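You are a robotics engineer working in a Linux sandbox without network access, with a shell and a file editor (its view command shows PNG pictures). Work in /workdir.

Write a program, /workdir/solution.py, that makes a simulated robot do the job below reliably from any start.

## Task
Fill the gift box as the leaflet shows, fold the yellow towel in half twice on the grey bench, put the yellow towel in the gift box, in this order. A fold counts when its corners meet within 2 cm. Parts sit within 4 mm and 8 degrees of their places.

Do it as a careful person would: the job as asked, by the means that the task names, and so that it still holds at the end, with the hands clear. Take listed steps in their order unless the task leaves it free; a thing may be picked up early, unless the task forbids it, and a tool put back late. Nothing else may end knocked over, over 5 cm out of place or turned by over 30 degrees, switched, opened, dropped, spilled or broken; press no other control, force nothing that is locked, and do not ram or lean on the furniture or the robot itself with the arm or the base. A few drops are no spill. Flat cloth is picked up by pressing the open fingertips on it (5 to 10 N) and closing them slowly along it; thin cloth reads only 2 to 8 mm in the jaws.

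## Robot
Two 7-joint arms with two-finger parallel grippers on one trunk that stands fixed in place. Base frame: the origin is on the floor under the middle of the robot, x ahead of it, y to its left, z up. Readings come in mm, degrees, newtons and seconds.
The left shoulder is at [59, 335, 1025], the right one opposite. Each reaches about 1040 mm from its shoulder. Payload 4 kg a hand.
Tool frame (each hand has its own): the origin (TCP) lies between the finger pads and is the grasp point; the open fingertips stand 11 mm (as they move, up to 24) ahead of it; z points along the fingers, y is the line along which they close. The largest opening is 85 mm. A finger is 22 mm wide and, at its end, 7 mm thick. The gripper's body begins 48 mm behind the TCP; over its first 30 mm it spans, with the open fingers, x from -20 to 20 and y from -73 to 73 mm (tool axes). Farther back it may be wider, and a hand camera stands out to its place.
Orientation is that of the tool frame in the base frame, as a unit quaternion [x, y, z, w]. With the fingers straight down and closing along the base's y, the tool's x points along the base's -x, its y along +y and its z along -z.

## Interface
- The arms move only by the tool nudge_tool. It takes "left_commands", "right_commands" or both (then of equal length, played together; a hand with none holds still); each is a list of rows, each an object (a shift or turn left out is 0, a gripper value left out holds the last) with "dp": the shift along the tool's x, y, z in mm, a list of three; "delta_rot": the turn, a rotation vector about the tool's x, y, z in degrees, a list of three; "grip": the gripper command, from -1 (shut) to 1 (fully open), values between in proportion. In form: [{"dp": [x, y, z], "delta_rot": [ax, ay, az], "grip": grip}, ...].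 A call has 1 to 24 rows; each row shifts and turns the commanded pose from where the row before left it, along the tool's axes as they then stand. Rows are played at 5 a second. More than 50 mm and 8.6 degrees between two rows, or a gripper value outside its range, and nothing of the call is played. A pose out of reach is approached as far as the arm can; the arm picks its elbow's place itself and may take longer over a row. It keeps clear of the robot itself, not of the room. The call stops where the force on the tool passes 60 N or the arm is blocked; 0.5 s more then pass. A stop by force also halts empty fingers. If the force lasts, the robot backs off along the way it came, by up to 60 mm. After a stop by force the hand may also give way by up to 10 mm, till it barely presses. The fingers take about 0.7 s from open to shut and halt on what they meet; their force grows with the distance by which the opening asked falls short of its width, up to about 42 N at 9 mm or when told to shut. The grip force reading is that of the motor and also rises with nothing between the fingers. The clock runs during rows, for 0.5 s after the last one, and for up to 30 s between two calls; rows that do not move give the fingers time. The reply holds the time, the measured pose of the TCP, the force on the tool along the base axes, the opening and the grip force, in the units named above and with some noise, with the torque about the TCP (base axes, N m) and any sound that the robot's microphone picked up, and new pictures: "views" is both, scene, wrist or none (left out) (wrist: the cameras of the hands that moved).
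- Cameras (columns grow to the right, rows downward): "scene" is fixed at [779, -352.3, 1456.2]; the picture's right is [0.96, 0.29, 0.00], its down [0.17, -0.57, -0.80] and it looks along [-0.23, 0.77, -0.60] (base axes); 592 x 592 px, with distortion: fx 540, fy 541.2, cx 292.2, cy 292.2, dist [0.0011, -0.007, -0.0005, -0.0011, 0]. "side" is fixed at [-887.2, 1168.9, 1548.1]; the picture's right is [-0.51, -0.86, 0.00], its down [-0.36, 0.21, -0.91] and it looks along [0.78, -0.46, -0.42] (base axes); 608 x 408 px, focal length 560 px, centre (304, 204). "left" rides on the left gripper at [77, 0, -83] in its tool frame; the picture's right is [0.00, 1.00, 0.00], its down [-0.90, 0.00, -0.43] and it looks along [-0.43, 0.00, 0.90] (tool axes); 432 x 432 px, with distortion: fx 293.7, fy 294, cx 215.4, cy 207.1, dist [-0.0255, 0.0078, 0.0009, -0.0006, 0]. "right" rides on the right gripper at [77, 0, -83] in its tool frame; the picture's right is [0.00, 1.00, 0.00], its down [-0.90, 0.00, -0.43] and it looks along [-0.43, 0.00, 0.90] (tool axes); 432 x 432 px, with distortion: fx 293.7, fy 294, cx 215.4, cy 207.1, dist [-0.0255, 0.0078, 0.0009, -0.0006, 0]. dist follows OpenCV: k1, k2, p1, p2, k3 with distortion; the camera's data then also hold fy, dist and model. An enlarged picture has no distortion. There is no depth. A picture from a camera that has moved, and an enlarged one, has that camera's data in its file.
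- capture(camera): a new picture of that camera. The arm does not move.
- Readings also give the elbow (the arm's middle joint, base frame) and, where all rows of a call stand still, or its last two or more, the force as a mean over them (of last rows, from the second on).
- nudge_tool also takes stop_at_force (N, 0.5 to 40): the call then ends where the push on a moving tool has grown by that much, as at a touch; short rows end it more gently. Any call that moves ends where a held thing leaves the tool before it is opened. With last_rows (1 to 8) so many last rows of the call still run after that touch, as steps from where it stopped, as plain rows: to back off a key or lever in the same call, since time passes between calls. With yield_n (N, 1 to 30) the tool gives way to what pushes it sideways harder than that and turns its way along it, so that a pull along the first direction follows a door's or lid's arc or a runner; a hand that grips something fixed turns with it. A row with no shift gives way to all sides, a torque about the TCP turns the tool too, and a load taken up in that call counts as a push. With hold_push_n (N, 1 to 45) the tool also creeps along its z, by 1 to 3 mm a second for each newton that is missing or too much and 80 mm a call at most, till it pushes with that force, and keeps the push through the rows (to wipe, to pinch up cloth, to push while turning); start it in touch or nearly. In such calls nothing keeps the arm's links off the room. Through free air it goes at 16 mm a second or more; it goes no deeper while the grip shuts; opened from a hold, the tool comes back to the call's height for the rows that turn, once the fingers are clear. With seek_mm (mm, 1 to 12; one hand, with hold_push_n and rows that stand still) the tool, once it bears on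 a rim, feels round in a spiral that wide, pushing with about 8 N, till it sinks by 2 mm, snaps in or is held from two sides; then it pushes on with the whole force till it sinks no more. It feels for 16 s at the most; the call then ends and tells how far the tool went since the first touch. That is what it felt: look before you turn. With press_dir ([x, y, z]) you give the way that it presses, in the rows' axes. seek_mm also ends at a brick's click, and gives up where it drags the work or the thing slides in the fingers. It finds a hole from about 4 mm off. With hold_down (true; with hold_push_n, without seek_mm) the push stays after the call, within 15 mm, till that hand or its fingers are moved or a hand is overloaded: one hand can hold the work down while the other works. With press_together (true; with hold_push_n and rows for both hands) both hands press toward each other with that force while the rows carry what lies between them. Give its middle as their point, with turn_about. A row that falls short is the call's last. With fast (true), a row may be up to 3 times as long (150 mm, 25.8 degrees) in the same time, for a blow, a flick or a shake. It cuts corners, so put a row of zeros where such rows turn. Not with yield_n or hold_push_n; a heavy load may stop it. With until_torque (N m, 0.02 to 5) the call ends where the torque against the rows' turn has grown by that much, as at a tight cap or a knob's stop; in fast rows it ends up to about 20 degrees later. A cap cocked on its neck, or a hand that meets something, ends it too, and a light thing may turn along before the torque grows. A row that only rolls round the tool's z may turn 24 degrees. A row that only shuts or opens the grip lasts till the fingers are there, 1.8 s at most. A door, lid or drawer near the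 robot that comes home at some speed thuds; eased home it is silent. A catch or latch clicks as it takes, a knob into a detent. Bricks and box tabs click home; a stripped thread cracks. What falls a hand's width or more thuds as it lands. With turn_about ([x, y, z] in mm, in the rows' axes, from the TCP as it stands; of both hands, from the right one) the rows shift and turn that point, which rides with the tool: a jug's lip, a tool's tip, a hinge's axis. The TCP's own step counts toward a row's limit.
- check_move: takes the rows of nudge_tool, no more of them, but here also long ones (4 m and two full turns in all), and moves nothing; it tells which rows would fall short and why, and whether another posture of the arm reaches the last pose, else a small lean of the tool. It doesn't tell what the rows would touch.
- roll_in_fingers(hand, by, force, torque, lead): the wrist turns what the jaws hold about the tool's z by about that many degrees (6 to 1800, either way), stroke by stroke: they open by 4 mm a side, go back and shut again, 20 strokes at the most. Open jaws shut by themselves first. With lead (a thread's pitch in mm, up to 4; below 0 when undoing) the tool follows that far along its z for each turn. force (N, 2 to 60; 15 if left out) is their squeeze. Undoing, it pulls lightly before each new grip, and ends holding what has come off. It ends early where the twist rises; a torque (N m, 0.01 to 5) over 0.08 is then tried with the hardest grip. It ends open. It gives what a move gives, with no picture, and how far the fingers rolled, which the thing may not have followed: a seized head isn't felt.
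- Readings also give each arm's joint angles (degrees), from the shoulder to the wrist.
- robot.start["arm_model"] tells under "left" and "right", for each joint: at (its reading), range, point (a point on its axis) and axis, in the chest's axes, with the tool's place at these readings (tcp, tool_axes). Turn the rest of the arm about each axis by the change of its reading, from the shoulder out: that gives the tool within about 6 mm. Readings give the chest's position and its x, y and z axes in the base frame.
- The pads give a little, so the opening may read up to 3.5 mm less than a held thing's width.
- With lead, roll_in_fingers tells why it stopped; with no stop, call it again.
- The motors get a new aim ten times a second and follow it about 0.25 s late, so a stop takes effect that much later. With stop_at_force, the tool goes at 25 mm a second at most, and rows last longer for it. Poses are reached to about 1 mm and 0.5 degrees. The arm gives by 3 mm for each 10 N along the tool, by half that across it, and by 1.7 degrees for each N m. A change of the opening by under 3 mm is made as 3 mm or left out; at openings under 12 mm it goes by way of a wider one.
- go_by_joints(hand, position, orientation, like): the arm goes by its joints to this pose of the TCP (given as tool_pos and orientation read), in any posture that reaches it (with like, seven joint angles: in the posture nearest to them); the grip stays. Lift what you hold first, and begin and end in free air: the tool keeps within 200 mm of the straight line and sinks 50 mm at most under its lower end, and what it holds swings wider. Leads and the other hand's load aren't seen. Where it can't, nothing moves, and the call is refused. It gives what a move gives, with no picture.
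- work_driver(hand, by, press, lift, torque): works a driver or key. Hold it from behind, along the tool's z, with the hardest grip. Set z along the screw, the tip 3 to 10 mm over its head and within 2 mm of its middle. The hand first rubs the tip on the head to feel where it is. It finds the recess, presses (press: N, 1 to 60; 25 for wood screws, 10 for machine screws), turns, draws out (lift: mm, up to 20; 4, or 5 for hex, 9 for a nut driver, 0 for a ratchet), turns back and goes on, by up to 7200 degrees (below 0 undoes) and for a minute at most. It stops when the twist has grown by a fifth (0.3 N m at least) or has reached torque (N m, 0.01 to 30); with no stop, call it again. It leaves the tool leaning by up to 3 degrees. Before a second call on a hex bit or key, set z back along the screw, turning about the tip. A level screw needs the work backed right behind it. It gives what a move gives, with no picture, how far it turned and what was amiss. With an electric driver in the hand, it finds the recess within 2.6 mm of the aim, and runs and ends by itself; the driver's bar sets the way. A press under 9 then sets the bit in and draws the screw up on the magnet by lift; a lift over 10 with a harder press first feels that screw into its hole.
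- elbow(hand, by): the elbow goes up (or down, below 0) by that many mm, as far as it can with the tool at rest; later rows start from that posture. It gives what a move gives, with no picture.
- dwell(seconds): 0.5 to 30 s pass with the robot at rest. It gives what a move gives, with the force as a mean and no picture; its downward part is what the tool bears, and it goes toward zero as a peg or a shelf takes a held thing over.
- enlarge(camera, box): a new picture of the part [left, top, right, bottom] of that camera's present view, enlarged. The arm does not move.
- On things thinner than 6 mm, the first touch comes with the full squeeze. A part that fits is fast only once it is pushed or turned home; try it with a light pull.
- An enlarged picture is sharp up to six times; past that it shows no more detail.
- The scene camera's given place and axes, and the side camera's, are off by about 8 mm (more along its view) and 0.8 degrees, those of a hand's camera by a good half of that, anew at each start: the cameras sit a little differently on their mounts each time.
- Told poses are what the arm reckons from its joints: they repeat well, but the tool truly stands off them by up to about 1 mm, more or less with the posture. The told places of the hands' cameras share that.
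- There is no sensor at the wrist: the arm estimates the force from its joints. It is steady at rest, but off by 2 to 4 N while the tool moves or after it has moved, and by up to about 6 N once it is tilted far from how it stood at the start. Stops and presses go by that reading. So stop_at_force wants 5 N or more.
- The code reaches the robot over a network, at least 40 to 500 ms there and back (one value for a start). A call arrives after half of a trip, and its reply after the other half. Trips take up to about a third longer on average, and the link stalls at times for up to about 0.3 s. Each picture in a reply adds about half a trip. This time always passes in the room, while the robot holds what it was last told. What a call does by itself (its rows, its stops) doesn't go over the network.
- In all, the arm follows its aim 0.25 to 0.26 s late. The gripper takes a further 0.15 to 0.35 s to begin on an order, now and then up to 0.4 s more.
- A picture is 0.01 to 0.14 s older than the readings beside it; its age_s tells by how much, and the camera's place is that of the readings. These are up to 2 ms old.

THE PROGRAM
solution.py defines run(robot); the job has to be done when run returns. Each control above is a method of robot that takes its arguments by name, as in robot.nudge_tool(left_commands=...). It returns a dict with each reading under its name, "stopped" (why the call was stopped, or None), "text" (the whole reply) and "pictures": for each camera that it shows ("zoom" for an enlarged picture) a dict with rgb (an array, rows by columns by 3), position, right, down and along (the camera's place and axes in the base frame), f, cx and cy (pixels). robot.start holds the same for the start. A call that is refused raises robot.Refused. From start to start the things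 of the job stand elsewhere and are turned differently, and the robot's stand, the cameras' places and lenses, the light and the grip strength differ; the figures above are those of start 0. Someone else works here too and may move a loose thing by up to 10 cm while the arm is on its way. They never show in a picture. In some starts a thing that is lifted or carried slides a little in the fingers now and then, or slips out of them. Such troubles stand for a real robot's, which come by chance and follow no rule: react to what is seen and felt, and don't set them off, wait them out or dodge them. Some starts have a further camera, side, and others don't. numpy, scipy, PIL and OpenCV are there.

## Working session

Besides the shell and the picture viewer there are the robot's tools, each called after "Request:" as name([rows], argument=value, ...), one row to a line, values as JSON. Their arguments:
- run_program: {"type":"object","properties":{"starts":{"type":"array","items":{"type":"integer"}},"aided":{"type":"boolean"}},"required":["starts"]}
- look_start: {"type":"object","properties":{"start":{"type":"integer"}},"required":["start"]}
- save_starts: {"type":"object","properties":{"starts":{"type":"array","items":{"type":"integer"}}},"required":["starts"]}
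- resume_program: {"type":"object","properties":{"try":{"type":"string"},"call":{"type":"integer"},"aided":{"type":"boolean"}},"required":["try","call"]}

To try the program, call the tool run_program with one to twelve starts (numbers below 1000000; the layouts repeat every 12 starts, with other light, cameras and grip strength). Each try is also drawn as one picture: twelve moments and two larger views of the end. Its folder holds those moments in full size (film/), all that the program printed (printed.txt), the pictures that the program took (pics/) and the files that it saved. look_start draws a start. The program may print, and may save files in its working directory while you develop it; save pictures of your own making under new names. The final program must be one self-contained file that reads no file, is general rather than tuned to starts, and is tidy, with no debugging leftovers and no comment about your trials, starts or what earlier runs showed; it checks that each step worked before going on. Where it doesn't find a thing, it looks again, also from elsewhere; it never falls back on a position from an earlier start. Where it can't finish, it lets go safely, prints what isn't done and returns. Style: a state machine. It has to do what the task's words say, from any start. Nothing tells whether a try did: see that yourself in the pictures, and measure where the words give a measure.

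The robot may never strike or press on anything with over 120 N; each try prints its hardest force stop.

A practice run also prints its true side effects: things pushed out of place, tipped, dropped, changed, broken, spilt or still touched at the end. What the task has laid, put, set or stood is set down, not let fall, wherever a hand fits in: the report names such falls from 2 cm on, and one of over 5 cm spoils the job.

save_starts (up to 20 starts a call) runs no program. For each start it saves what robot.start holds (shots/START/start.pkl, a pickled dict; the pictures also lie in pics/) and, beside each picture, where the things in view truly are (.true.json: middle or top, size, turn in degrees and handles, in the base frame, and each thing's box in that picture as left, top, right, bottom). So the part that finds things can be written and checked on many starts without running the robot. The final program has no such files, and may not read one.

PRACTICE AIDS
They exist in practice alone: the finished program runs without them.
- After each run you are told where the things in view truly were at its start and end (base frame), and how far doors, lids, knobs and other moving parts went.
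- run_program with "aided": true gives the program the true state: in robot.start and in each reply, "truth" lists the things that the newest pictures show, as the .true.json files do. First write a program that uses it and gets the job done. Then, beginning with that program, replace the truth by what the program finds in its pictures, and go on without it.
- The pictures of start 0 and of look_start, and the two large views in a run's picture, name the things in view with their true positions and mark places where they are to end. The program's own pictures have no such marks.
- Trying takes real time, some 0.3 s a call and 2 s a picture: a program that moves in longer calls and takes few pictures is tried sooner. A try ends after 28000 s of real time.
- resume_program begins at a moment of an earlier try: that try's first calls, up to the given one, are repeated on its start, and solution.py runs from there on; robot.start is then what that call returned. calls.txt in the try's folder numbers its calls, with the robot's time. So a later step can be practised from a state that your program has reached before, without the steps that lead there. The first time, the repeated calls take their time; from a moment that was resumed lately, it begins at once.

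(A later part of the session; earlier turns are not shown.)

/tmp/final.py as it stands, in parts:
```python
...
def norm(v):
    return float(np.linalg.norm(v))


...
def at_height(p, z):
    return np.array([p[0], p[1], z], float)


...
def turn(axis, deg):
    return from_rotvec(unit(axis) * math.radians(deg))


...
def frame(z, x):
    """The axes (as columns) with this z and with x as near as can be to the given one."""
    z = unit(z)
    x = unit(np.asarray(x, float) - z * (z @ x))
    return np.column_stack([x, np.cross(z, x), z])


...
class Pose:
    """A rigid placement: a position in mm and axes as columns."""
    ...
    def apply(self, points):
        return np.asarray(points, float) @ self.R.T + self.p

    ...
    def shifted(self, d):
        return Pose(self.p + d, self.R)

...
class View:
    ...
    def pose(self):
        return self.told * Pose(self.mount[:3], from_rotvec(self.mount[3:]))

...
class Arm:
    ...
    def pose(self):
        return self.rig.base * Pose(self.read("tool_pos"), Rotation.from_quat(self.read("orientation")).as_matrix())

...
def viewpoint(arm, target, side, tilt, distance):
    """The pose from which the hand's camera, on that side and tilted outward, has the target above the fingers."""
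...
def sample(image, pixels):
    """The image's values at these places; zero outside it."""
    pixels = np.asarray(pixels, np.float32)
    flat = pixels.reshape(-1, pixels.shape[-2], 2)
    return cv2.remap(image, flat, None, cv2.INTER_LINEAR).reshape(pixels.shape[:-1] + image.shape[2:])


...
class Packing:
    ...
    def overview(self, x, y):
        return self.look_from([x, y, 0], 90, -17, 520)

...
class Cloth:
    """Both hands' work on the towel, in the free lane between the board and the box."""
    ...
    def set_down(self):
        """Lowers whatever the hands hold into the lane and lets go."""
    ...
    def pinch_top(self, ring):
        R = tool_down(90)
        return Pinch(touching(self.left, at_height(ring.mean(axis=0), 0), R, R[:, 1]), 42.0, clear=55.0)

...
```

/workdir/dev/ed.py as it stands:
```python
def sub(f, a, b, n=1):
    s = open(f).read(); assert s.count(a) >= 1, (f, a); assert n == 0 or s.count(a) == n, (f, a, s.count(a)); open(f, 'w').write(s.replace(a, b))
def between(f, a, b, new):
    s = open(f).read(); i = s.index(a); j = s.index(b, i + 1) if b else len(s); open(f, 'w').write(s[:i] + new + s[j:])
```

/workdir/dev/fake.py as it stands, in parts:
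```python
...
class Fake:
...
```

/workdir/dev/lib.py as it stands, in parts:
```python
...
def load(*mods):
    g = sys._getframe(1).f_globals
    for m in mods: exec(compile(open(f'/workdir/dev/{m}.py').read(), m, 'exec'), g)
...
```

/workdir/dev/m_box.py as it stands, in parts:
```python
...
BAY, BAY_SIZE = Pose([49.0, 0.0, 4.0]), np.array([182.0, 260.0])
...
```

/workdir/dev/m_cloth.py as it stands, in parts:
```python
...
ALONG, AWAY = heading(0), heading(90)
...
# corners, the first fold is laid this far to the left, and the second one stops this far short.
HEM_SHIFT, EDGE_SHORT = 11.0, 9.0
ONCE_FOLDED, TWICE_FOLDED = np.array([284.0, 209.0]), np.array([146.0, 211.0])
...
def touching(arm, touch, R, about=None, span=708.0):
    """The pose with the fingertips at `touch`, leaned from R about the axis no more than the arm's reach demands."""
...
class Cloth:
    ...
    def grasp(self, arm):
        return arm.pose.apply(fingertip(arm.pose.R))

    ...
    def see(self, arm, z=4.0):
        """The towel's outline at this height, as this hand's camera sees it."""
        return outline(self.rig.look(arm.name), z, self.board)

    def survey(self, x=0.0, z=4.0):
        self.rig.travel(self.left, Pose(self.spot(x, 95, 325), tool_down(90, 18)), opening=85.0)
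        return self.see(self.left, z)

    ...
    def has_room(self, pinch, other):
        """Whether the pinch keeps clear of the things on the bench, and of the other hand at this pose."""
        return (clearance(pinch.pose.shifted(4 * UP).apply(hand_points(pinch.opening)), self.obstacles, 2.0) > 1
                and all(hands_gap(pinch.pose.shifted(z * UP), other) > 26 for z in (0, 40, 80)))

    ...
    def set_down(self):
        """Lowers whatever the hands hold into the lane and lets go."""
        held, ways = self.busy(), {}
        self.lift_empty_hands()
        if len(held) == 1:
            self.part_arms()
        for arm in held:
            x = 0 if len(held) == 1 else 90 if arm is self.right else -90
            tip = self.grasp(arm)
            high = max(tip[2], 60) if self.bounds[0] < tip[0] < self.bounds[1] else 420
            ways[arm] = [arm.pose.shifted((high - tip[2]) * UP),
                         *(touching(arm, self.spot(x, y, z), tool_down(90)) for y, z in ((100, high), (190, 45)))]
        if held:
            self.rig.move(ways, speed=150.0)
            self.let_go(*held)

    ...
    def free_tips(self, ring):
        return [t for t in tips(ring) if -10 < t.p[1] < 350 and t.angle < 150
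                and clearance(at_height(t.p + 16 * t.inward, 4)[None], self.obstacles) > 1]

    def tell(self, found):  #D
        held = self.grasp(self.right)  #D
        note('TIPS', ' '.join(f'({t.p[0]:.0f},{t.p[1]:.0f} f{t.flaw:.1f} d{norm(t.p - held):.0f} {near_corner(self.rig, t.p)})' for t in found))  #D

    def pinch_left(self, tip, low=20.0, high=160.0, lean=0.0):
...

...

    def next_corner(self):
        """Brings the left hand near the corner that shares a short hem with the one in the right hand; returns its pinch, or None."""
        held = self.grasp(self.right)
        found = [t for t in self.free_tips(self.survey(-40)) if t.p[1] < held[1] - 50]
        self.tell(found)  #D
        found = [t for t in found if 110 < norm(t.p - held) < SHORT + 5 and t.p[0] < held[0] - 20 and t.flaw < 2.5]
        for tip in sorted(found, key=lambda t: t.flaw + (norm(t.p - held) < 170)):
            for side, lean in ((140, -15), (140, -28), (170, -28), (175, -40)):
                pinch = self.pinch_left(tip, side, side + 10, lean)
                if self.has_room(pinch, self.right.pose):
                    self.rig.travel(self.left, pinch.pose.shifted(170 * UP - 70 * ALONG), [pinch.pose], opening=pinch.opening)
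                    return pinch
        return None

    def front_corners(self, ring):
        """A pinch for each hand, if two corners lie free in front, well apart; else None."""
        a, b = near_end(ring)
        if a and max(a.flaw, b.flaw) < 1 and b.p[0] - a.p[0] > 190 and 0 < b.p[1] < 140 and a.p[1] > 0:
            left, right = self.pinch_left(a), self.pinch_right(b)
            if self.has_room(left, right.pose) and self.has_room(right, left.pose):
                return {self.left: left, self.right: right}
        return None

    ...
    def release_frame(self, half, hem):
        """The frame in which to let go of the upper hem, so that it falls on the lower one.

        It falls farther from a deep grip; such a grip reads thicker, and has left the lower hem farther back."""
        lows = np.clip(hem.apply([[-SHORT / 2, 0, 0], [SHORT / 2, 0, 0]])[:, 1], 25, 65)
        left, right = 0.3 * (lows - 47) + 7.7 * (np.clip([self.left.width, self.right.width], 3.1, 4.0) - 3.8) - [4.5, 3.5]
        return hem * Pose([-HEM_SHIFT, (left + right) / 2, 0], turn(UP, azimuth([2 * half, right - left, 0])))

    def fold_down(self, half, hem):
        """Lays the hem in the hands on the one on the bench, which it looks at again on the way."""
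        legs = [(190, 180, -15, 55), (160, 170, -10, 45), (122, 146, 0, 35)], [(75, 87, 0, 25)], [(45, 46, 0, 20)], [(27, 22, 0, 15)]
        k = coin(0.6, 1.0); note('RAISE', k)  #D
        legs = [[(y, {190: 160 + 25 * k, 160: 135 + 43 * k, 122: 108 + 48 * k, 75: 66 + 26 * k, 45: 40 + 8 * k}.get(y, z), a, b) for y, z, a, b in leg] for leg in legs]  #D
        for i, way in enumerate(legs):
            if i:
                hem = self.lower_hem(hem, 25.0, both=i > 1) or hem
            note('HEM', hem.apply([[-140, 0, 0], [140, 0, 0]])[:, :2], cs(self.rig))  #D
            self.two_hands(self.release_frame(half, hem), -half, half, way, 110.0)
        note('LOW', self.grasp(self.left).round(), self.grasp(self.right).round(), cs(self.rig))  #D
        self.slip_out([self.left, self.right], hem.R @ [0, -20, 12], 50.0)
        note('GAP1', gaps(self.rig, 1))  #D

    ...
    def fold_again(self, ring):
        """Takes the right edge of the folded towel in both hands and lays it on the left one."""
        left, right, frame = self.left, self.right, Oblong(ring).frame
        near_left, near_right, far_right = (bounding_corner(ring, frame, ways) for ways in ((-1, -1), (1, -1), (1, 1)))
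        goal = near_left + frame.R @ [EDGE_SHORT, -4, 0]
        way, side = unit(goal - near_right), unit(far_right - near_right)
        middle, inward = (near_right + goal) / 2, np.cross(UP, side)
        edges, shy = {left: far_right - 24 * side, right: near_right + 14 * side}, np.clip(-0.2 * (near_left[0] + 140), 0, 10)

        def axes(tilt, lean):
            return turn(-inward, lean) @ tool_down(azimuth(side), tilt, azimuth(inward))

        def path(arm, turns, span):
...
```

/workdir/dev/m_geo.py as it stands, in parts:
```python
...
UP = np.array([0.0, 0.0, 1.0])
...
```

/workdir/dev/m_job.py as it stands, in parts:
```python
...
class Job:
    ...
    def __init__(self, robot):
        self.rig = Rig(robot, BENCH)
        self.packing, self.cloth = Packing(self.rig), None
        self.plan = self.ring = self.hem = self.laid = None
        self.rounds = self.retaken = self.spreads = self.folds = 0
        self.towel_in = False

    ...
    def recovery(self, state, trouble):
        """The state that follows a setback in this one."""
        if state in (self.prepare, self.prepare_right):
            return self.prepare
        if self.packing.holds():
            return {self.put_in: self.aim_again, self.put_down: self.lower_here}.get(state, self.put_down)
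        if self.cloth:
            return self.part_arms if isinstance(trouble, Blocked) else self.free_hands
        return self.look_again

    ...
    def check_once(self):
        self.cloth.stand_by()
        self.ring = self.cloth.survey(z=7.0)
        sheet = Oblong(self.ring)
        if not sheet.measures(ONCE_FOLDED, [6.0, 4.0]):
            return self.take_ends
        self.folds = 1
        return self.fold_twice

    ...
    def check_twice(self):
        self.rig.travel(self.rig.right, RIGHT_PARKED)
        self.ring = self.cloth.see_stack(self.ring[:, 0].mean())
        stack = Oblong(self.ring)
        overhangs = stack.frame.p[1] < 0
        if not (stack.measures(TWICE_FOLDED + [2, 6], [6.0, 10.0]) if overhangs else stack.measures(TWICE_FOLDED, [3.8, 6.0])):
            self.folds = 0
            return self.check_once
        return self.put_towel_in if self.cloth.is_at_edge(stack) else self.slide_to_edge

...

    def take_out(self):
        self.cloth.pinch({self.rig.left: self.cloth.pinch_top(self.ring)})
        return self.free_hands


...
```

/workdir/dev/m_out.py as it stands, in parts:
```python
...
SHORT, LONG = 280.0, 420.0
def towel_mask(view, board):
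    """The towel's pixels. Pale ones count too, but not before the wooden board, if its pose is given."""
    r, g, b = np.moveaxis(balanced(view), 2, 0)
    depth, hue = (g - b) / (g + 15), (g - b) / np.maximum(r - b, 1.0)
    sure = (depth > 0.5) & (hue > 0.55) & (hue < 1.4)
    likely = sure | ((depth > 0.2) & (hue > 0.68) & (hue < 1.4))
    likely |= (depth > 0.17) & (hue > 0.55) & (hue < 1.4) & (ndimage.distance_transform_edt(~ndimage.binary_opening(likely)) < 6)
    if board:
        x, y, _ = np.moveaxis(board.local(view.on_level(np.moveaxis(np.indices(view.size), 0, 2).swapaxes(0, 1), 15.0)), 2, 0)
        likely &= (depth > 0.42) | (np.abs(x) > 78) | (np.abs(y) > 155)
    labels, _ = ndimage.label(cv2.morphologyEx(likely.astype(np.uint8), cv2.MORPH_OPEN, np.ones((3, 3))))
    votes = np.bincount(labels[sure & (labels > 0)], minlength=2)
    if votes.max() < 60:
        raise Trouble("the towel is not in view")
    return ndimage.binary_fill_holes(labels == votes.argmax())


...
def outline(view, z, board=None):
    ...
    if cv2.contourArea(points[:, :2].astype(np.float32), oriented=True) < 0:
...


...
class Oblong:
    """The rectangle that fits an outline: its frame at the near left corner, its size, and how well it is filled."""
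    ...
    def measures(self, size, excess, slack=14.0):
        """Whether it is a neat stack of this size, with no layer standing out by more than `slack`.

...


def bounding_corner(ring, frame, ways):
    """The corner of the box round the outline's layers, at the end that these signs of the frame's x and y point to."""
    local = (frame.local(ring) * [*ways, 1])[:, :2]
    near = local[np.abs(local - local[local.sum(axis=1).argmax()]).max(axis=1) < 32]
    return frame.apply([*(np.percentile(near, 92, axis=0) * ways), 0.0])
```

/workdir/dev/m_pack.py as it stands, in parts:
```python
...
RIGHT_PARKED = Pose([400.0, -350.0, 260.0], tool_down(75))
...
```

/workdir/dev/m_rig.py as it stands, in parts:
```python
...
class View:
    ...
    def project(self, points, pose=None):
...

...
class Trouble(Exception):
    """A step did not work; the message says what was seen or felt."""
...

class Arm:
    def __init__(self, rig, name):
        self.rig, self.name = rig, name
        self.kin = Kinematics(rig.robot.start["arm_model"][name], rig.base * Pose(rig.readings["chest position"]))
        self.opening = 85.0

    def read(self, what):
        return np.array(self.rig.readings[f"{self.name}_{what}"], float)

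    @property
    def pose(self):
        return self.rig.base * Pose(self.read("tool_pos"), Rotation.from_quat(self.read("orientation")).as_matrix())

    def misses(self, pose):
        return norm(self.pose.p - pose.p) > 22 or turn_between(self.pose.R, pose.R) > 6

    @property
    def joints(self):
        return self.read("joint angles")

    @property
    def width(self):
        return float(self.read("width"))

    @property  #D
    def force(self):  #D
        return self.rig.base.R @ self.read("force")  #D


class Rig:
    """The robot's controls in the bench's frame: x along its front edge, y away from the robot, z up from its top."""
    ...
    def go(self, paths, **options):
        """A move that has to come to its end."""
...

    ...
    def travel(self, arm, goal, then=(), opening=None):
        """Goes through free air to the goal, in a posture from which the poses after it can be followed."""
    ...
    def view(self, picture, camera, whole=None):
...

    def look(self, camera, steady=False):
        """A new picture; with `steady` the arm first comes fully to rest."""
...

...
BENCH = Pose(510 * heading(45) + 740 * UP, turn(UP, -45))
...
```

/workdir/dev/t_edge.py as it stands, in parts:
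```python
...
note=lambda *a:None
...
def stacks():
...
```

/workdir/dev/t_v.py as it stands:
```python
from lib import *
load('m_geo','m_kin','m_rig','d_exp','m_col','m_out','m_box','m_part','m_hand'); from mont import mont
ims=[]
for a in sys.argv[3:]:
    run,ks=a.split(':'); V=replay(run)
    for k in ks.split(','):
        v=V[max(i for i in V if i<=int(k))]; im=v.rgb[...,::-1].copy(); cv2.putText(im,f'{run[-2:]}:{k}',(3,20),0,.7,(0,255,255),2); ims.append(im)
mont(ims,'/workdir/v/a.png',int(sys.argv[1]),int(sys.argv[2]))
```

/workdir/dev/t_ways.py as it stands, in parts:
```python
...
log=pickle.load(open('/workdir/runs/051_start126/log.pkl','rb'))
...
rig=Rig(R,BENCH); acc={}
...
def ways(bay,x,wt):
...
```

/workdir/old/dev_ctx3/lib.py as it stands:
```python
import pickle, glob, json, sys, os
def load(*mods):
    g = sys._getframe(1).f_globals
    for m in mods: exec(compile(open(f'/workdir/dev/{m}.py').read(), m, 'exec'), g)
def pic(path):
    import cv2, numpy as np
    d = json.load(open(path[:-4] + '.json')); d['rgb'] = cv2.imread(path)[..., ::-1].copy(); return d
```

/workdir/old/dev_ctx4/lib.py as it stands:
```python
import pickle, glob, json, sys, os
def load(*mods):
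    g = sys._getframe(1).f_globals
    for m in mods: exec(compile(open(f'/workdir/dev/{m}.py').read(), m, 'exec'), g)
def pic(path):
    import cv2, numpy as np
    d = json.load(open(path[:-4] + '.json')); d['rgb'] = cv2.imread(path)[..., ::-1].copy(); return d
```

```bash
cd /workdir/dev; python3 - <<'E'
from ed import *
f='m_cloth.py'
sub(f,"HEM_SHIFT, EDGE_SHORT = 11.0, 9.0","HEM_SHIFT, EDGE_SHORT = 10.0, 9.0")
between(f,"        legs = [(190, 180, -15, 55)","        for i, way in enumerate(legs):","        legs = [(190, 167, -15, 55), (160, 148, -10, 45), (122, 122, 0, 35)], [(75, 74, 0, 25)], [(45, 42, 0, 20)], [(27, 22, 0, 15)]\n")
sub(f,"- 3.8) - [4.5, 3.5]","- 3.8) - [5.0, 2.0]")
sub(f,"[EDGE_SHORT, -4, 0]","[EDGE_SHORT, -2, 0]")
sub(f,"""            ways[arm] = [arm.pose.shifted((high - tip[2]) * UP),
""","""            ways[arm] = [*(touching(arm, at_height(tip, z), arm.pose.R) for z in np.linspace(tip[2], high, 4)[1:]),
""")
E
cat ed.py; sed -n '/def fold_down/,/GAP1/p' m_cloth.py; sed -n '/def find_box/,/^    def [a-z_]*(self.*):$/p' m_pack.py | head -50; sed -n '48,100p' m_pack.py
```

```text
def sub(f, a, b, n=1):
    s = open(f).read(); assert s.count(a) >= 1, (f, a); assert n == 0 or s.count(a) == n, (f, a, s.count(a)); open(f, 'w').write(s.replace(a, b))
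def between(f, a, b, new):
    s = open(f).read(); i = s.index(a); j = s.index(b, i + 1) if b else len(s); open(f, 'w').write(s[:i] + new + s[j:])
    def fold_down(self, half, hem):
        """Lays the hem in the hands on the one on the bench, which it looks at again on the way."""
        legs = [(190, 167, -15, 55), (160, 148, -10, 45), (122, 122, 0, 35)], [(75, 74, 0, 25)], [(45, 42, 0, 20)], [(27, 22, 0, 15)]
        for i, way in enumerate(legs):
            if i:
                hem = self.lower_hem(hem, 25.0, both=i > 1) or hem
            note('HEM', hem.apply([[-140, 0, 0], [140, 0, 0]])[:, :2], cs(self.rig))  #D
            self.two_hands(self.release_frame(half, hem), -half, half, way, 110.0)
        note('LOW', self.grasp(self.left).round(), self.grasp(self.right).round(), cs(self.rig))  #D
        self.slip_out([self.left, self.right], hem.R @ [0, -20, 12], 50.0)
        note('GAP1', gaps(self.rig, 1))  #D
    def find_box(self):
        for x, y in ([self.box.p[:2]] if self.box else []) + [(300, 230), (420, 200), (150, 200), (350, 120)]:
            view = self.overview(x, y)
            box = find_box(view, self.in_view, self.seated, self.box)
            if box:
                self.box = box
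                note('BOX', box.p, azimuth(box.R[:, 0]))  #D
                return view
        raise Trouble("the gift box was not found")

    def see_box(self, reaches, least):
    def in_view(self, view, box):
        """Which of the insert's edge points show, with neither the fingers nor a part before them."""
        bodies = [(box * seat(part)).apply(np.maximum(part.solid.corners(), [-99, -99, POCKET_DEPTH - part.solid.half[2]]) * [1.04, 1.04, 1])
                  for part in self.seated]
        mask = behind_fingers(view) | painted(view, bodies, 1)
        if self.held:
            mask |= painted(view, [(view.tool * self.held).apply(self.part.solid.corners())], 5)
        pixels = view.project(box.apply(EDGE_POINTS))
        return view.inside(pixels, 6) & (sample(mask.astype(np.float32), pixels[None])[0] < 0.1)

    def find_box(self):
        for x, y in ([self.box.p[:2]] if self.box else []) + [(300, 230), (420, 200), (150, 200), (350, 120)]:
            view = self.overview(x, y)
            box = find_box(view, self.in_view, self.seated, self.box)
            if box:
                self.box = box
                note('BOX', box.p, azimuth(box.R[:, 0]))  #D
                return view
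        raise Trouble("the gift box was not found")

    def see_box(self, reaches, least):
        """Corrects the box's pose from where the hand is; `least` is the share of its edges that has to agree."""
        view = self.rig.look("left", steady=True)
        box, share, count = fit_box([view], self.box, self.in_view, reaches=reaches)
        note('SEEBOX', f'{share:.2f} of {count}', (box.p - self.box.p), azimuth(self.box.R.T @ box.R[:, 0]) * 10)  #D
        if count > 50 and share < least:
            raise Trouble("the box is not where it was")
        if share * count > 30 and share > 0.5:
            self.box = box
        return view

    def calibrate(self, arm):
        """Learns from views all round the insert how this hand's camera sits on its mount; returns the box's pose."""
        insert = self.box.apply([-92, 0, INSERT_TOP])
        outward = azimuth(insert - arm.kin.shoulder)
        views = [self.look_from(insert, outward + side, tilt, SIGHT, arm) for side, tilt in ((90, -35), (90, 20), (0, -25), (-90, 20), (-90, -35))]
        box = fit_box(views, self.box, self.in_view, calibrate=True, reaches=(10.0, 6.0, 3.0, 1.5, 1.2))[0]
        shares = [fit_box([view], box, self.in_view, reaches=(1.5,))[1] for view in views]
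        note('CALIB' if arm is self.arm else 'RCAL', np.round(shares, 2).tolist(), box.p, azimuth(box.R[:, 0]), views[0].mount[:3], np.degrees(views[0].mount[3:]) * 10)  #D
        if min(shares) < 0.3:
            views[0].mount[:] = 0
            raise Trouble("the views of the box do not agree")
        return box

    def survey(self, parts, x, sides, overview=None, least=1.25):
        """Looks at the bench round x from three sides, and notes the poses of the parts that fit with at least this merit."""
        region = (x - 290, -50, 4), (x + 290, 440, 125)
        wholes, closeups = [overview or self.overview(x, 220)], {part: [] for part in parts}
        for side, tilt in sides:
            view = self.look_from([x, 190, 30], side, tilt, 400)
            wholes.append(view)
            for part in parts:
                for spot in blobs(wholes, part, *region, count=3 if part.colour == "black" else 1):
```

```bash
cd /workdir/dev; python3 - <<'E'
from ed import *
f='m_cloth.py'
between(f,"    def next_corner(self):","    def front_corners(self, ring):",'''    def next_corner(self):
        """Brings the left hand near the corner that shares a short hem with the one in the right hand; returns its pinch, or None."""
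        ring = self.survey(-40)
        for make_way in (True, False):
            held = self.grasp(self.right)
            found = [t for t in self.free_tips(ring) if t.p[1] < held[1] - 50]
            self.tell(found)  #D
            found = [t for t in found if 110 < norm(t.p - held) < SHORT + 5 and t.p[0] < held[0] - 20 and t.flaw < 2.5]
            for tip in sorted(found, key=lambda t: t.flaw + (norm(t.p - held) < 170)):
                for side, lean in ((140, -15), (140, -28), (170, -28), (175, -40)):
                    pinch = self.pinch_left(tip, side, side + 10, lean)
                    if self.has_room(pinch, self.right.pose):
                        self.rig.travel(self.left, pinch.pose.shifted(170 * UP - 70 * ALONG), [pinch.pose], opening=pinch.opening)
                        return pinch
            if not (found and make_way):
                return None
            self.rig.go({self.right: [touching(self.right, held + [22, 0, 60], self.right.pose.R, ALONG, 712)]}, speed=100.0)
            ring = self.see(self.left)

''')
f='m_rig.py'
sub(f,'''class Arm:
''','''class Unseen(Trouble):
    """The towel is not in the picture."""


class Arm:
''')
f='m_out.py'
sub(f,'raise Trouble("the towel is not in view")','raise Unseen("the towel is not in view")')
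sub(f,'''def bounding_corner(''','''def top_layer_inset(view, ring, frame):
    """How far, at the stack's near left corner, the top layer's edge lies inside the outline: the last sharp line from the left."""
    x, y = np.meshgrid(np.arange(-20.0, 62.0), np.arange(12.0, 70.0, 2.0))
    logs = np.log(cv2.GaussianBlur(view.rgb, (0, 0), 0.5).astype(np.float32) + 8)
    inner = ndimage.binary_erosion(towel_mask(view, None), iterations=3).astype(np.float32)
    lines = []
    for slope in np.arange(-0.3, 0.11, 0.025):
        pixels = view.project(frame.apply(np.stack([x + slope * y, y, np.full_like(x, 26.0)], axis=-1)))
        strip, counts = sample(logs, pixels), sample(inner, pixels) > 0.99
        light = strip[..., :2].mean(axis=2)
        step = ndimage.gaussian_filter1d(light, 1.0, order=1) - ndimage.gaussian_filter1d(light, 4.0, order=1)
        pale = -ndimage.gaussian_filter1d(strip[..., 2] - light, 1.5, order=2)
        lines.append(np.abs((step * counts).mean(axis=0)) + 0.35 * np.maximum((pale * counts).mean(axis=0), 0))
    sharp = np.max(lines, axis=0)
    edges = x[0, (sharp == ndimage.maximum_filter1d(sharp, 5)) & (sharp > max(0.0125, sharp.max() / 2))]
    local = frame.local(ring)
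    inset = edges.max() - local[local[:, 1] < 30, 0].min() if len(edges) else 0.0
    note('INSET', float(inset))  #D
    return inset


def bounding_corner(''')
f='m_job.py'
sub(f,"sheet.measures(ONCE_FOLDED, [6.0, 4.0])","sheet.measures(ONCE_FOLDED, [6.0, 2.8])")
between(f,"        overhangs = stack.frame.p[1] < 0","            self.folds = 0\n            return self.check_once",'''        if stack.frame.p[1] < 0:
            neat = stack.measures(TWICE_FOLDED + [2, 6], [6.0, 10.0])
        else:
            neat = stack.measures(TWICE_FOLDED, [3.8, 5.8]) and top_layer_inset(self.rig.lenses["left"], self.ring, stack.frame) < 23
        if not neat:
''')
sub(f,'''        if self.cloth:
            return self.part_arms if''','''        if state == self.look_at_towel and isinstance(trouble, Unseen):
            return self.search_towel
        if self.cloth:
            return self.part_arms if''')
sub(f,'''    def take_out(self):
''','''    def search_towel(self):
        """Looks for a towel that is not in the lane: with the scene camera, then from above."""
        self.rig.travel(self.rig.right, RIGHT_PARKED)
        x, y, _ = outline(self.rig.look("scene"), 10.0, self.packing.board).mean(axis=0)
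        self.ring = outline(self.packing.overview(x, y), 10.0, self.packing.board)
        return self.take_out

    def take_out(self):
        """Takes the towel up by its top, to bring it back to the lane."""
''')
E
cat > t_edge4.py <<'E'
from t_edge import *
o=[]
for run,k,kind,v,C in stacks():
    if kind!='bench': continue
    ring=outline(v,14.0); st=Oblong(ring)
    worst=max(norm((C[a]-C[b])[:2]) for a in range(4) for b in range(4))
    o.append(f'{run[-3:]}:{worst:.0f}/{top_layer_inset(v,ring,st.frame):.0f}')
print(' '.join(o))
E
python3 t_edge4.py; sed -n '40,80p' fake.py; cat t_ways.py | head -30
```

```text
t72:17/21 t73:21/15 t78:19/13 t80:15/18 t81:14/14 t82:16/19 t89:13/16 t91:15/14 108:28/28 109:14/16 110:20/17 111:13/15 112:15/17 113:14/18 115:18/20 116:22/18 117:19/15 118:25/26 119:14/19 120:14/0 121:27/17 122:27/12 124:15/8 126:27/15 128:26/17 129:13/5 130:13/2 131:14/0 132:34/35 134:20/18 135:17/8 137:26/0 140:19/20 143:14/7
from lib import *
import time
load('m_geo','m_kin','m_rig','d_exp','m_col','m_out','m_box','m_part','m_hand','m_plan','m_pack','m_cloth')
note=lambda *a:None
log=pickle.load(open('/workdir/runs/051_start126/log.pkl','rb'))
class R: start={**log[0][2],'pictures':{}}
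rig=Rig(R,BENCH); acc={}
for n,k,r in log[:421]: acc.update(r)
rig.readings.update(acc); arm=rig.left
def ways(bay,x,wt):
    out=[]
    for end, yaw, side in itertools.product((bay, bay * spun(180)), range(-20, 31, 10), (-1,)):
        places = [(Pose([x, 0, 0]), ALONG, step) for step in LIFTING]
        about = unit(np.cross(level(end.p - arm.kin.shoulder), UP)) + wt * end.R[:, 0]
        places += [(end * Pose([HOLD - TWICE_FOLDED[0] / 2, 0, 0]), about, step) for step in LAYING]
        wished = [place.R @ flat_tool(pitch, yaw, side) for place, _, (_, _, pitch) in places]
        try: poses = [touching(arm, place.apply([0, y, z]), R, about, 714) for (place, about, (y, z, _)), R in zip(places, wished)]
        except Trouble: continue
        if arm.kin.follow(densely([poses[0].shifted([0, -45, -20]), *poses]),arm.joints): out.append((round(max(turn_between(p.R,R) for p,R in zip(poses,wished))),yaw))
    return f'{len(out)}:{min(out) if out else "-"}'.replace(' ','')
for bx,by in ((270,190),(340,200),(405,200),(435,215)):
  for rot in range(-180,180,30):
    box=Pose([bx,by,0],turn(UP,rot+15)); c=Cloth(rig,box,Pose([-304,180,0]),[])
    print(bx,rot+15,*[ways(box*BAY,c.edge.p[0]-73+HOLD,w) for w in (2,0.8,0)],end=' | ')
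  print()
```

```bash
cd /workdir/dev; cat > t_out.py <<'E'
from fake import *
load('m_plan','m_pack','m_job')
def note(*a): pass
n=sorted(os.listdir('/workdir/shots'),key=lambda s:int(s))[0]
for bx,by in ((270,190),(340,200),(405,200),(435,215)):
  for rot in range(-180,180,60):
    f=Fake(n); f.capture=None; f.dwell=lambda **k:dict(f.r,stopped=None); f.tag=f'{bx},{rot}'; rig=Rig(f,BENCH); box=Pose([bx,by,0],turn(UP,rot+15)); c=Cloth(rig,box,Pose([-304,180,0]),[])
    try:
        rig.travel(rig.right,RIGHT_PARKED); rig.travel(rig.left,viewpoint(rig.left,box.p,90,-17,520))
        p=c.pinch_top((box*BAY).p[None]); rig.travel(rig.left,p.pose.shifted(110*UP),[p.pose]); rig.go({rig.left:[p.pose.shifted(18*UP)]}); rig.left.opening=0
        c.set_down(); print(bx,rot,c.grasp(rig.left).round(),end=' | ')
    except Trouble as t: print(bx,rot,'TROUBLE',t)
for n in sorted(os.listdir('/workdir/shots'),key=lambda s:int(s))[:12]:
    f=Fake(n); rig=Rig(f,BENCH); t=[t for t in f.r['truth'] if t['name']=='yellow towel'][0]
    print((outline(rig.lenses['scene'],10.0,None).mean(axis=0)-rig.base.apply(t.get('centre',t.get('top'))))[:2].round(),end=' ')
E
python3 t_out.py 2>&1 | grep -v swing | cut -c1-400
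```

```text
Traceback (most recent call last):
  File "/workdir/dev/t_out.py", line 9, in <module>
    rig.travel(rig.right,RIGHT_PARKED); rig.travel(rig.left,viewpoint(rig.left,box.p,90,-17,520))
    ~~~~~~~~~~^^^^^^^^^^^^^^^^^^^^^^^^
  File "m_rig", line 173, in travel
  File "m_rig", line 132, in move
  File "m_rig", line 100, in call
  File "/workdir/dev/fake.py", line 30, in nudge_tool
    g=min(g,s.gap())
            ~~~~~^^
  File "/workdir/dev/fake.py", line 15, in gap
    A,Bb=[np.vstack([k[0],k[1].backed(60).p]) for k in (s.K[h].skeleton(s.r[h+'_joint angles']) for h in('left','right'))]
                                                       ^^^^^^^^^^^^^^^^^^^^^^^^^^^^^^^^^^^^^^^^^^^^^^^^^^^^^^^^^^^^^^^^^^
  File "/workdir/dev/fake.py", line 15, in <genexpr>
    A,Bb=[np.vstack([k[0],k[1].backed(60).p]) for k in (s.K[h].skeleton(s.r[h+'_joint angles']) for h in('left','right'))]
                                                        ^^^^^^^^^^^^^^^
AttributeError: 'Kinematics' object has no attribute 'skeleton'
```

```bash
cd /workdir/dev; sed -i 's/^def note(\*a): pass/def note(*a): pass\nFake.gap=lambda s:999/' t_out.py; python3 t_out.py 2>&1 | grep -v swing | cut -c1-400; grep -n 'def \|^class' m_kin.py
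```

```text
Traceback (most recent call last):
  File "/workdir/dev/t_out.py", line 12, in <module>
    c.set_down(); print(bx,rot,c.grasp(rig.left).round(),end=' | ')
    ~~~~~~~~~~^^
  File "m_cloth", line 169, in set_down
  File "m_cloth", line 112, in part_arms
  File "m_cloth", line 109, in <lambda>
NameError: name 'RIGHT_PARKED' is not defined
5:def turns_about(axis, rad):
15:class Kinematics:
20:    def __init__(self, model, chest):
31:    def span(self, pose):
35:    def postures(self, pose):
62:    def slack(self, q):
65:    def strain(self, q, swivel):
70:    def follow(self, poses, near=None, bound=False):
93:    def tool(self, q):
102:    def stations(self, start, end, height, pitch, bend):
```

```bash
cd /workdir/dev; sed -i "s/^load('m_plan','m_pack','m_job')/load('m_geo','m_kin','m_rig','d_exp','m_col','m_out','m_box','m_part','m_hand','m_plan','m_pack','m_cloth','m_job')/" t_out.py; python3 t_out.py 2>&1 | grep -v swing | cut -c1-600
```

```text
270 -180 [-66. 190. 175.] | 270 -120 [-63. 190. 175.] | 270 -60 [-93. 190. 175.] | 270 0 [-66. 190. 175.] | 270 60 [-63. 190. 175.] | 270 120 [-93. 190. 175.] | 340 -180 [-10. 190. 175.] | 340 -120 [-10. 190. 175.] | 340 -60 [-23. 190. 175.] | 340 0 [-10. 190. 175.] | 340 60 [-10. 190. 175.] | 340 120 [-23. 190. 175.] | 405 -180 [ 36. 190. 175.] | 405 -120 [ 37. 190. 175.] | 405 -60 [  7. 190. 175.] | 405 0 [ 36. 190. 175.] | 405 60 [ 37. 190. 175.] | 405 120 [  7. 190. 175.] | 435 -180 [ 70. 190. 175.] | 435 -120 [ 67. 190. 175.] | 435 -60 [ 37. 190. 175.] | 435 0 [ 70. 190. 175.] | 435 60 [ 
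```

```bash
cd /workdir/dev; python3 t_out.py 2>&1 | grep -v swing | tail -c 300; echo; python3 t_out.py 2>&1 | grep -c 'FAIL\|TROUBLE'; for f in part pack cloth job rig kin out; do cp m_$f.py /tmp/m_${f}_053.py; done; cat d_lim.py; cat final.py | head -60
```

```text
435 -180 [ 70. 190. 175.] | 435 -120 [ 67. 190. 175.] | 435 -60 [ 37. 190. 175.] | 435 0 [ 70. 190. 175.] | 435 60 [ 67. 190. 175.] | 435 120 [ 37. 190. 175.] | [-20.  -1.] [-44.   7.] [-26.   5.] [-20. -23.] [-33.  -6.] [31.  4.] [-11.   9.] [-16.   9.] [-25. -28.] [ 4. 15.] [13. 12.] [  1. -16.] 

0
REAL_LIMIT = 3300
"""builds the clean program: final.py [target]"""
import ast, sys, re, collections
mods = 'm_head m_geo m_kin m_rig m_col m_out m_box m_part m_hand m_plan m_pack m_cloth m_job'.split()
src = ''.join(l for m in mods for l in open(f'/workdir/dev/{m}.py') if not l.rstrip().endswith('#D'))
src = re.sub(r'\n{4,}', '\n\n\n', src); src = re.sub(r'\n\n\n(?=    )', '\n\n', src)
tree = ast.parse(src)
for bad in ('note(', 'truth', 'traceback', '#D', 'open(', 'pickle', 'tell('):
    for l in src.split('\n'):
        if re.search(r'(?<![\w])' + re.escape(bad), l): print('BAD', l)
used = collections.Counter([n.id for n in ast.walk(tree) if isinstance(n, ast.Name) and isinstance(n.ctx, ast.Load)] + [n.attr for n in ast.walk(tree) if isinstance(n, ast.Attribute) and isinstance(n.ctx, ast.Load)])
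defs = [n.name for n in ast.walk(tree) if isinstance(n, (ast.FunctionDef, ast.ClassDef))] + [n.attr for n in ast.walk(tree) if isinstance(n, ast.Attribute) and isinstance(n.ctx, ast.Store)]
defs += [a.name for n in ast.walk(tree) if isinstance(n, (ast.Import, ast.ImportFrom)) for a in n.names if not a.asname] + [n.id for s in tree.body if isinstance(s, ast.Assign) for n in ast.walk(s) if isinstance(n, ast.Name) and isinstance(n.ctx, ast.Store)]
print('unused', sorted({d for d in defs if not used[d] and not d.startswith('__')}))
for f in ast.walk(tree):
    if isinstance(f, ast.FunctionDef):
        st = {n.id for n in ast.walk(f) if isinstance(n, ast.Name) and isinstance(n.ctx, ast.Store)} | {a.arg for a in f.args.args}; ld = {n.id for n in ast.walk(f) if isinstance(n, ast.Name) and isinstance(n.ctx, ast.Load)}
        if st - ld - {'_', 'self'}: print('unused local', f.name, st - ld - {'_', 'self'})
import builtins
known = set(dir(builtins)) | set(defs) | {'np'} | {n.id for n in ast.walk(tree) if isinstance(n, ast.Name) and isinstance(n.ctx, ast.Store)} | {n.arg for n in ast.walk(tree) if isinstance(n, ast.arg)} | {n.name for n in ast.walk(tree) if isinstance(n, ast.ExceptHandler)}
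print('unknown', {n.id for n in ast.walk(tree) if isinstance(n, ast.Name)} - known)
out = sys.argv[1] if sys.argv[1:] else '/workdir/solution.py'
open(out, 'w').write(src); exec(compile(src, out, 'exec'), {}); print(out, len(src.split('\n')), 'lines, longest', max(map(len, src.split('\n'))))
```

```bash
cd /workdir/dev; ./lo 052_start142 44 56 170; ./lo 052_start137 44 52 200;  ./lo 052_start134 44 51 200; ./lo 052_start140 44 52 200; python3 t_v.py 6 290 052_start142:44,55 052_start137:44 052_start134:44,52 052_start140:45,53,77 052_start136:58,77 052_start141:44,58; ./rounds '051_*'; ./rounds '049_*'
```

```text
[44 89.2] NEAR None [[-30,97,3],[-8,203,3],[-57,317,3],[-74,174,63]]
[44 89.2] TIPS (-132,161 f0.8 d450 c3[58,12,59]) (7,91 f1.1 d306 c0[-37,7,-1]) (-12,330 f4.4 d480 c2[-46,-14,-1]) (-56,312 f5.9 d490 c2[-2,5,-1]) (26,136 f10.3 d318 c0[-5
[48 105.3] PINCH left w 6.6 [-114,158,5] lean 0.5 c3[44,0,37] 60
[50 110.4]   ! ['left hand out of reach,approached as far as the arm can: row 1']
[55 121.5] TIPS 
[55 121.5] TROUBLE take_ends no end of the towel lies free
[44 72.1] NEAR None [[129,112,4],[124,219,2],[72,323,13],[129,159,62]]
[44 72.1] TIPS (142,347 f0.3 d429 c2[-70,-24,9]) (72,330 f0.8 d428 c2[1,-7,9]) (159,119 f6.9 d226 c0[-31,-7,0]) (175,149 f9.2 d248 c0[-46,-37,0])
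[49 82.3] PINCH left w 2.1 [131,317,17] lean 0.4 c2[-54,23,1] 60
[51 85] TROUBLE take_ends a move was cut short (stopped in row 5 (left hand): the held thing left the tool; the commanded pose is now the measured one)
[44 71.1] NEAR None [[-16,95,4],[-21,206,2],[-66,307,13],[-23,159,72]]
[44 71.1] TIPS (-8,331 f0.3 d445 c2[-58,-24,9]) (-127,177 f2.1 d396 c1[106,29,-2]) (-68,313 f2.2 d456 c2[2,-6,9]) (15,105 f4.5 d258 c0[-30,-9,0])
[48 78.9] PINCH left w 0 [-21,302,17] lean 0.5 c2[-45,19,2] 60
[50 83.2] TROUBLE take_ends the fingers did not get hold of the towel
[45 74.7] NEAR None [[-35,152,3],[-45,258,2],[-103,359,19],[-33,203,63]]
[45 74.7] TIPS (-145,245 f2.3 d458 c1[100,13,-2]) (-6,160 f3.1 d312 c0[-29,-8,-1]) (-6,296 f9.2 d418 c1[-39,-38,-2]) (-61,160 f14.3 d346 c0[26,-8,-1])
[49 84.5] PINCH left w 0 [-126,232,5] lean 0.3 c1[80,26,-3] 60
[51 89] TROUBLE take_ends the fingers did not get hold of the towel
== 120 | [338 l2 r0 T453 l3 T229 OK
== 121 | [335 l2 r0 T450 l3 T230 OK
== 122 | [329 l2 r0 T451 l3 T241 OK
== 123 | [274 l3 ! | [297 l0 r2 T454 | [328 l1 r3 T456 | [361 l3 r1 T454 l2 T225 T225 T225 | [408 l1 ! | [430 l3 r2 T454 | [463 l2 r0 T455 l1 T377 | [510 l0 r2 T439 | [541 l3 r1 T454 | [574 l2 ! | [596 l0 r2 T455 l1 T227 T227
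== 124 | [411 l2 r0 T453 l3 T234 l2 r1 T237 OK
== 125 | [281 l2 ! | [289 l2 r0 T455 l3 T233 | [332 l1 r3 T457 | [365 l2 r0 T454 | [396 l1 r3 T298 | [428 l2 r0 T456 l3 T222 T222 T223 | [473 l1 r3 T457 | [506 l0 r2 T456 | [537 l2 r3 T450 l0
== 126 | [307 l2 ! | [315 l2 r0 T449 l3 T224 T224 T223 OK
== 127 | [307 l2 r0 T456 l3 T219 T220 T220 | [353 l1 r3 T456 l2 r0 T451 l3 T226 T230 | [420 l2 r0 T454 | [451 l1 r3 T454 l2 r0 T452 | [506 l1 r0 T259 | [538 l1 r3 T451 l0 T196 T196 T196 | [584 l1 r3 T455 | [615 l2
== 128 | [320 l3 ! | [333 l0 r1 T454 l2 T246 OK
== 129 | [335 l3 r1 T454 l2 T242 OK
== 130 | [328 l3 r1 T452 l2 T234 OK
== 131 | [291 l3 r1 T457 l2 T243 OK
== 108 | [293 l2 r0 T432 | [327 l0 r2 T364 | [358 l3 r1 T455 | [389 l0 r2 T453 | [420 l1 r3 T379 l0 T225 T226 T227 OK
== 109 | [277 l2 ! | [290 l2 ! | [298 l3 r1 T455 l0 ! | [341 l0 r3 T414 l0 ! | [383 l3 r1 T339 | [415 l2 ! | [435 l1 r3 T456 l0 T243 OK
== 110 | [370 l2 r0 T454 l3 T234 OK
== 111 | [318 l3 r1 T456 l2 T240 OK
== 112 | [290 l2 r0 T456 l3 T218 T220 T220 OK
== 113 | [416 l2 ! | [424 l2 r0 T454 l1 r3 T450 l0 T236 | [490 l1 r3 T455 l0 T241 OK
== 114
== 115 | [294 l2 ! | [307 l2 r0 T456 | [339 l1 r3 T456 l2 r0 T453 | [394 l3 r1 T454 l2 T244 OK
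== 116 | [551 l1 ! | [559 l0 r1 T377 | [590 l3 r1 T454 l0 r2 T455 | [646 l3 r1 T455 l2 T234 OK
== 117 | [362 l3 r1 T454 l2 T239 OK
== 118 | [318 l3 r2 T313 | [349 l3 r1 T454 | [380 l0 r2 T456 | [411 l1 r0 T378 | [440 l3 r3 T371 | [473 l2 r0 T456 | [504 l1 r3 T456 | [537 l0 r1 T457 l2 T242 OK
== 119 | [293 l3 r1 T454 l2 T244 OK
```

View /workdir/v/a.png

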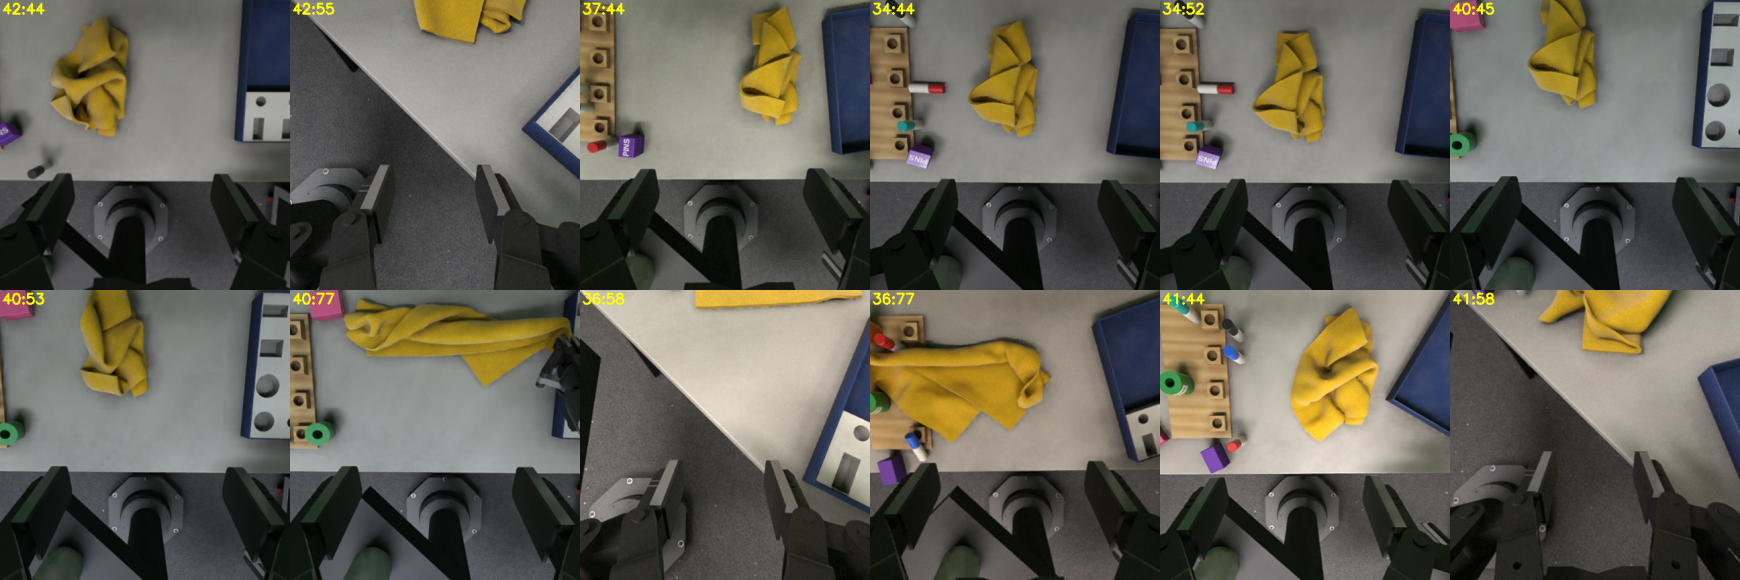

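```bash
cd /workdir/runs; grep -h TROUBLE 049_*/log.txt 051_*/log.txt | cut -d' ' -f4- | cut -c1-70 | sort | uniq -c | sort -rn | head -24; cd ../dev; for p in "051_start123 274 297" "051_start123 408 430" "051_start123 574 596" "049_start109 415 435"; do ./lo $p 130 | grep 'PINCH\|TROUB\|TIPS' | tail -n +2 | head -6; echo; done
```

```text
      7 look_again the black face paint stick was not found
      5 take_ends the fingers did not get hold of the towel
      4 take_ends the towel is not in view
      2 take the souvenir cup is not where it was
      2 take the fingers did not close on the pin box as they should
      2 put_towel_in the arm finds no way to carry the towel
      2 put_in the sticker roll slipped from the fingers
      1 take_ends no end of the towel lies free
      1 take_ends a move was cut short (stopped in row 9 (left hand): the held
      1 take_ends a move was cut short (stopped in row 5 (left hand): the held
      1 take_ends a move was cut short (stopped in row 4 (left hand): the held
      1 take the sticker roll slipped from the fingers
      1 take the souvenir cup slipped from the fingers
      1 take the pin box is not where it was
      1 take the black face paint stick slipped from the fingers
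      1 take the bead box is not where it was
      1 spread the fingers did not get hold of the towel
      1 spread a move was cut short (stopped in row 8 (left hand): the held th
      1 set_aside the red face paint stick slipped from the fingers
      1 put_in the teal face paint stick slipped from the fingers
      1 put_in the left arm finds no way to the place
      1 put_in the box is not where it was
      1 put_in the blue face paint stick slipped from the fingers
      1 put_in the bead box slipped from the fingers
[278 403.8] PINCH left w 4.4 [-29,92,3] lean 0.6 c3[-5,-17,7] 60
[289 420.6] TIPS 
[289 420.6] TROUBLE take_ends no end of the towel lies free
[297 436.5] TIPS (10,45 f0.5 d234 c0[-42,46,0]) (-107,98 f1.7 d344 c2[-11,70,5]) (121,260 f2.7 d349 c1[-59,-157,-1]) (-158,190 f2.

[416 691.8] TIPS (-15,22 f0.2 d244 c0[1,3,-1])
[418 693.4] TIPS (-85,29 f0.5 d301 c0[0,3,-1])
[420 695.2] TIPS (-24,110 f0.1 d290 c0[0,2,-1])
[422 696.7] TROUBLE take_ends the towel is not in view
[430 711.4] TIPS (55,49 f0.3 d209 c0[1,1,-1]) (-89,110 f2 d336 c2[8,29,-1]) (-105,222 f2.3 d414 c2[24,-83,-1]) (58,189 f8.1 d303 c

[582 1041.2] TIPS (-79,45 f0.1 d300 c0[2,2,-1]) (-19,47 f0.2 d254 c3[2,2,-1]) (56,28 f0.3 d198 c1[1,2,2])
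[584 1042.8] TIPS (-80,34 f4.6 d297 c0[-4,3,-1]) (-72,58 f10.8 d299 c2[0,5,14]) (-25,65 f0.1 d266 c3[0,2,-1])
[586 1044.7] TIPS (38,124 f0.3 d262 c1[-1,3,0])
[588 1046] TROUBLE take_ends the towel is not in view
[596 1061.8] TIPS (-56,35 f0.1 d278 c0[1,-1,-1]) (75,207 f2.1 d312 c1[-7,-53,1]) (-91,92 f2.1 d328 c0[36,-58,-1]) (58,92 f3 d231 c

[419 663.5] PINCH left w 4 [171,201,3] lean 0.3 c2[3,-13,-1] 60
[423 673.3] TIPS (42,77 f0.6 d281 c3[-1,2,-1])
[425 674.7] TIPS (-25,99 f3.7 d342 c3[68,-4,-1]) (44,93 f0.6 d287 c3[-2,2,-1])
[427 677] TROUBLE take_ends the towel is not in view
[435 691.2] TIPS (178,127 f0.2 d241 c1[-1,-1,-1]) (-26,108 f1.4 d348 c3[48,12,-1]) (-32,172 f7.2 d387 c3[54,-52,-1])
```

```bash
cd /workdir/dev; grep -n '#D' m_*.py | grep -v m_job1 | grep 'tru\|corner\|coin\|cs(' | cut -c1-210; grep -c '#D' m_*.py | tr '\n' ' '; grep -n '#D' m_*.py | grep -v 'note(\|m_job1' | cut -c1-160; echo 'REAL_LIMIT = 3500' > d_lim.py; ./mj d_lim.py; python3 final.py /tmp/final.py; tail -5 /workdir/solution.py; grep -n 'REAL_LIMIT' /workdir/solution.py
```

```text
m_cloth.py:136:            note('PINCH', arm.name, 'w', arm.width, self.grasp(arm).round(), 'lean', angle_between(arm.pose.R[:, 2], -UP), near_corner(rig, self.grasp(arm)), hands_gap(self.left.pose, self.right.
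m_cloth.py:188:        note('TIPS', ' '.join(f'({t.p[0]:.0f},{t.p[1]:.0f} f{t.flaw:.1f} d{norm(t.p - held):.0f} {near_corner(self.rig, t.p)})' for t in found))  #D
m_cloth.py:257:            note('TAUT', width, self.apart(), taut and taut[:7], self.left.width, self.right.width, cs(self.rig))  #D
m_cloth.py:336:        note('TOOK', a, b, cs(self.rig))  #D
m_cloth.py:351:        note('CORNER', arm.name, [(t.p[:2].round(1).tolist(), round(float(t.flaw), 1), t.runs, near_corner(self.rig, t.p)) for t in found])  #D
m_cloth.py:381:            note('HEM', hem.apply([[-140, 0, 0], [140, 0, 0]])[:, :2], cs(self.rig))  #D
m_cloth.py:383:        note('LOW', self.grasp(self.left).round(), self.grasp(self.right).round(), cs(self.rig))  #D
m_cloth.py:409:        note('EDGES', near_left, near_right, far_right, cs(self.rig))  #D
m_cloth.py:412:        note('TOOK', cs(self.rig))  #D
m_cloth.py:416:        note('ARC', left.width, right.width, cs(self.rig))  #D
m_cloth.py:421:        note('LOW', self.grasp(self.left).round(), self.grasp(self.right).round(), cs(self.rig))  #D
m_cloth.py:481:        note('GAP3', gaps(rig, 2), end.local(corners(rig)).round() if corners(rig) is not None else '')  #D
m_job.py:161:        note('NEAR', self.hem and np.array(self.hem), cs(self.rig))  #D
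m_pack.py:112:                note('PART', part.colour, best[0] * 100, self.poses()[part].p, self.poses()[part].R[:, 2] * 100, true_error(self.rig, part, self.poses()[part]))  #D
m_pack.py:204:        note('TAKE', part.colour, f'cost {move.cost:.1f} tilt {move.grasp.tilt} down {move.grasp.down} open {reach.opening} edges {edges:.2f}', pose.p - planned.p, true_error(rig, part, pose))  #D
m_pack.py:256:        note('HELD prior', true_error(self.rig, part, pose), 'fit', true_error(self.rig, part, seen))  #D
m_box.py:2 m_cloth.py:23 m_col.py:0 m_geo.py:0 m_hand.py:0 m_head.py:0 m_job.py:4 m_job1.py:1 m_kin.py:0 m_out.py:2 m_pack.py:10 m_part.py:4 m_plan.py:0 m_rig.py:5 m_cloth.py:186:    def tell(self, found):  #D
m_cloth.py:187:        held = self.grasp(self.right)  #D
m_cloth.py:204:        self.tell(found)  #D
m_cloth.py:224:                self.tell(found)  #D
m_cloth.py:280:            self.tell(found)  #D
m_rig.py:85:    @property  #D
m_rig.py:86:    def force(self):  #D
m_rig.py:87:        return self.rig.base.R @ self.read("force")  #D
unused []
unknown set()
/tmp/final.py 2522 lines, longest 157
    try: _run(rec)
    except TimeUp: print('time up')
    except Exception:
        rec.note(traceback.format_exc()); print(traceback.format_exc()[-80:])
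    finally: rec.save()
2600:REAL_LIMIT = 3500
2618:            if t - s.t0 > globals().get('REAL_LIMIT', 1300): raise TimeUp()
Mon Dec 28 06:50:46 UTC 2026
```

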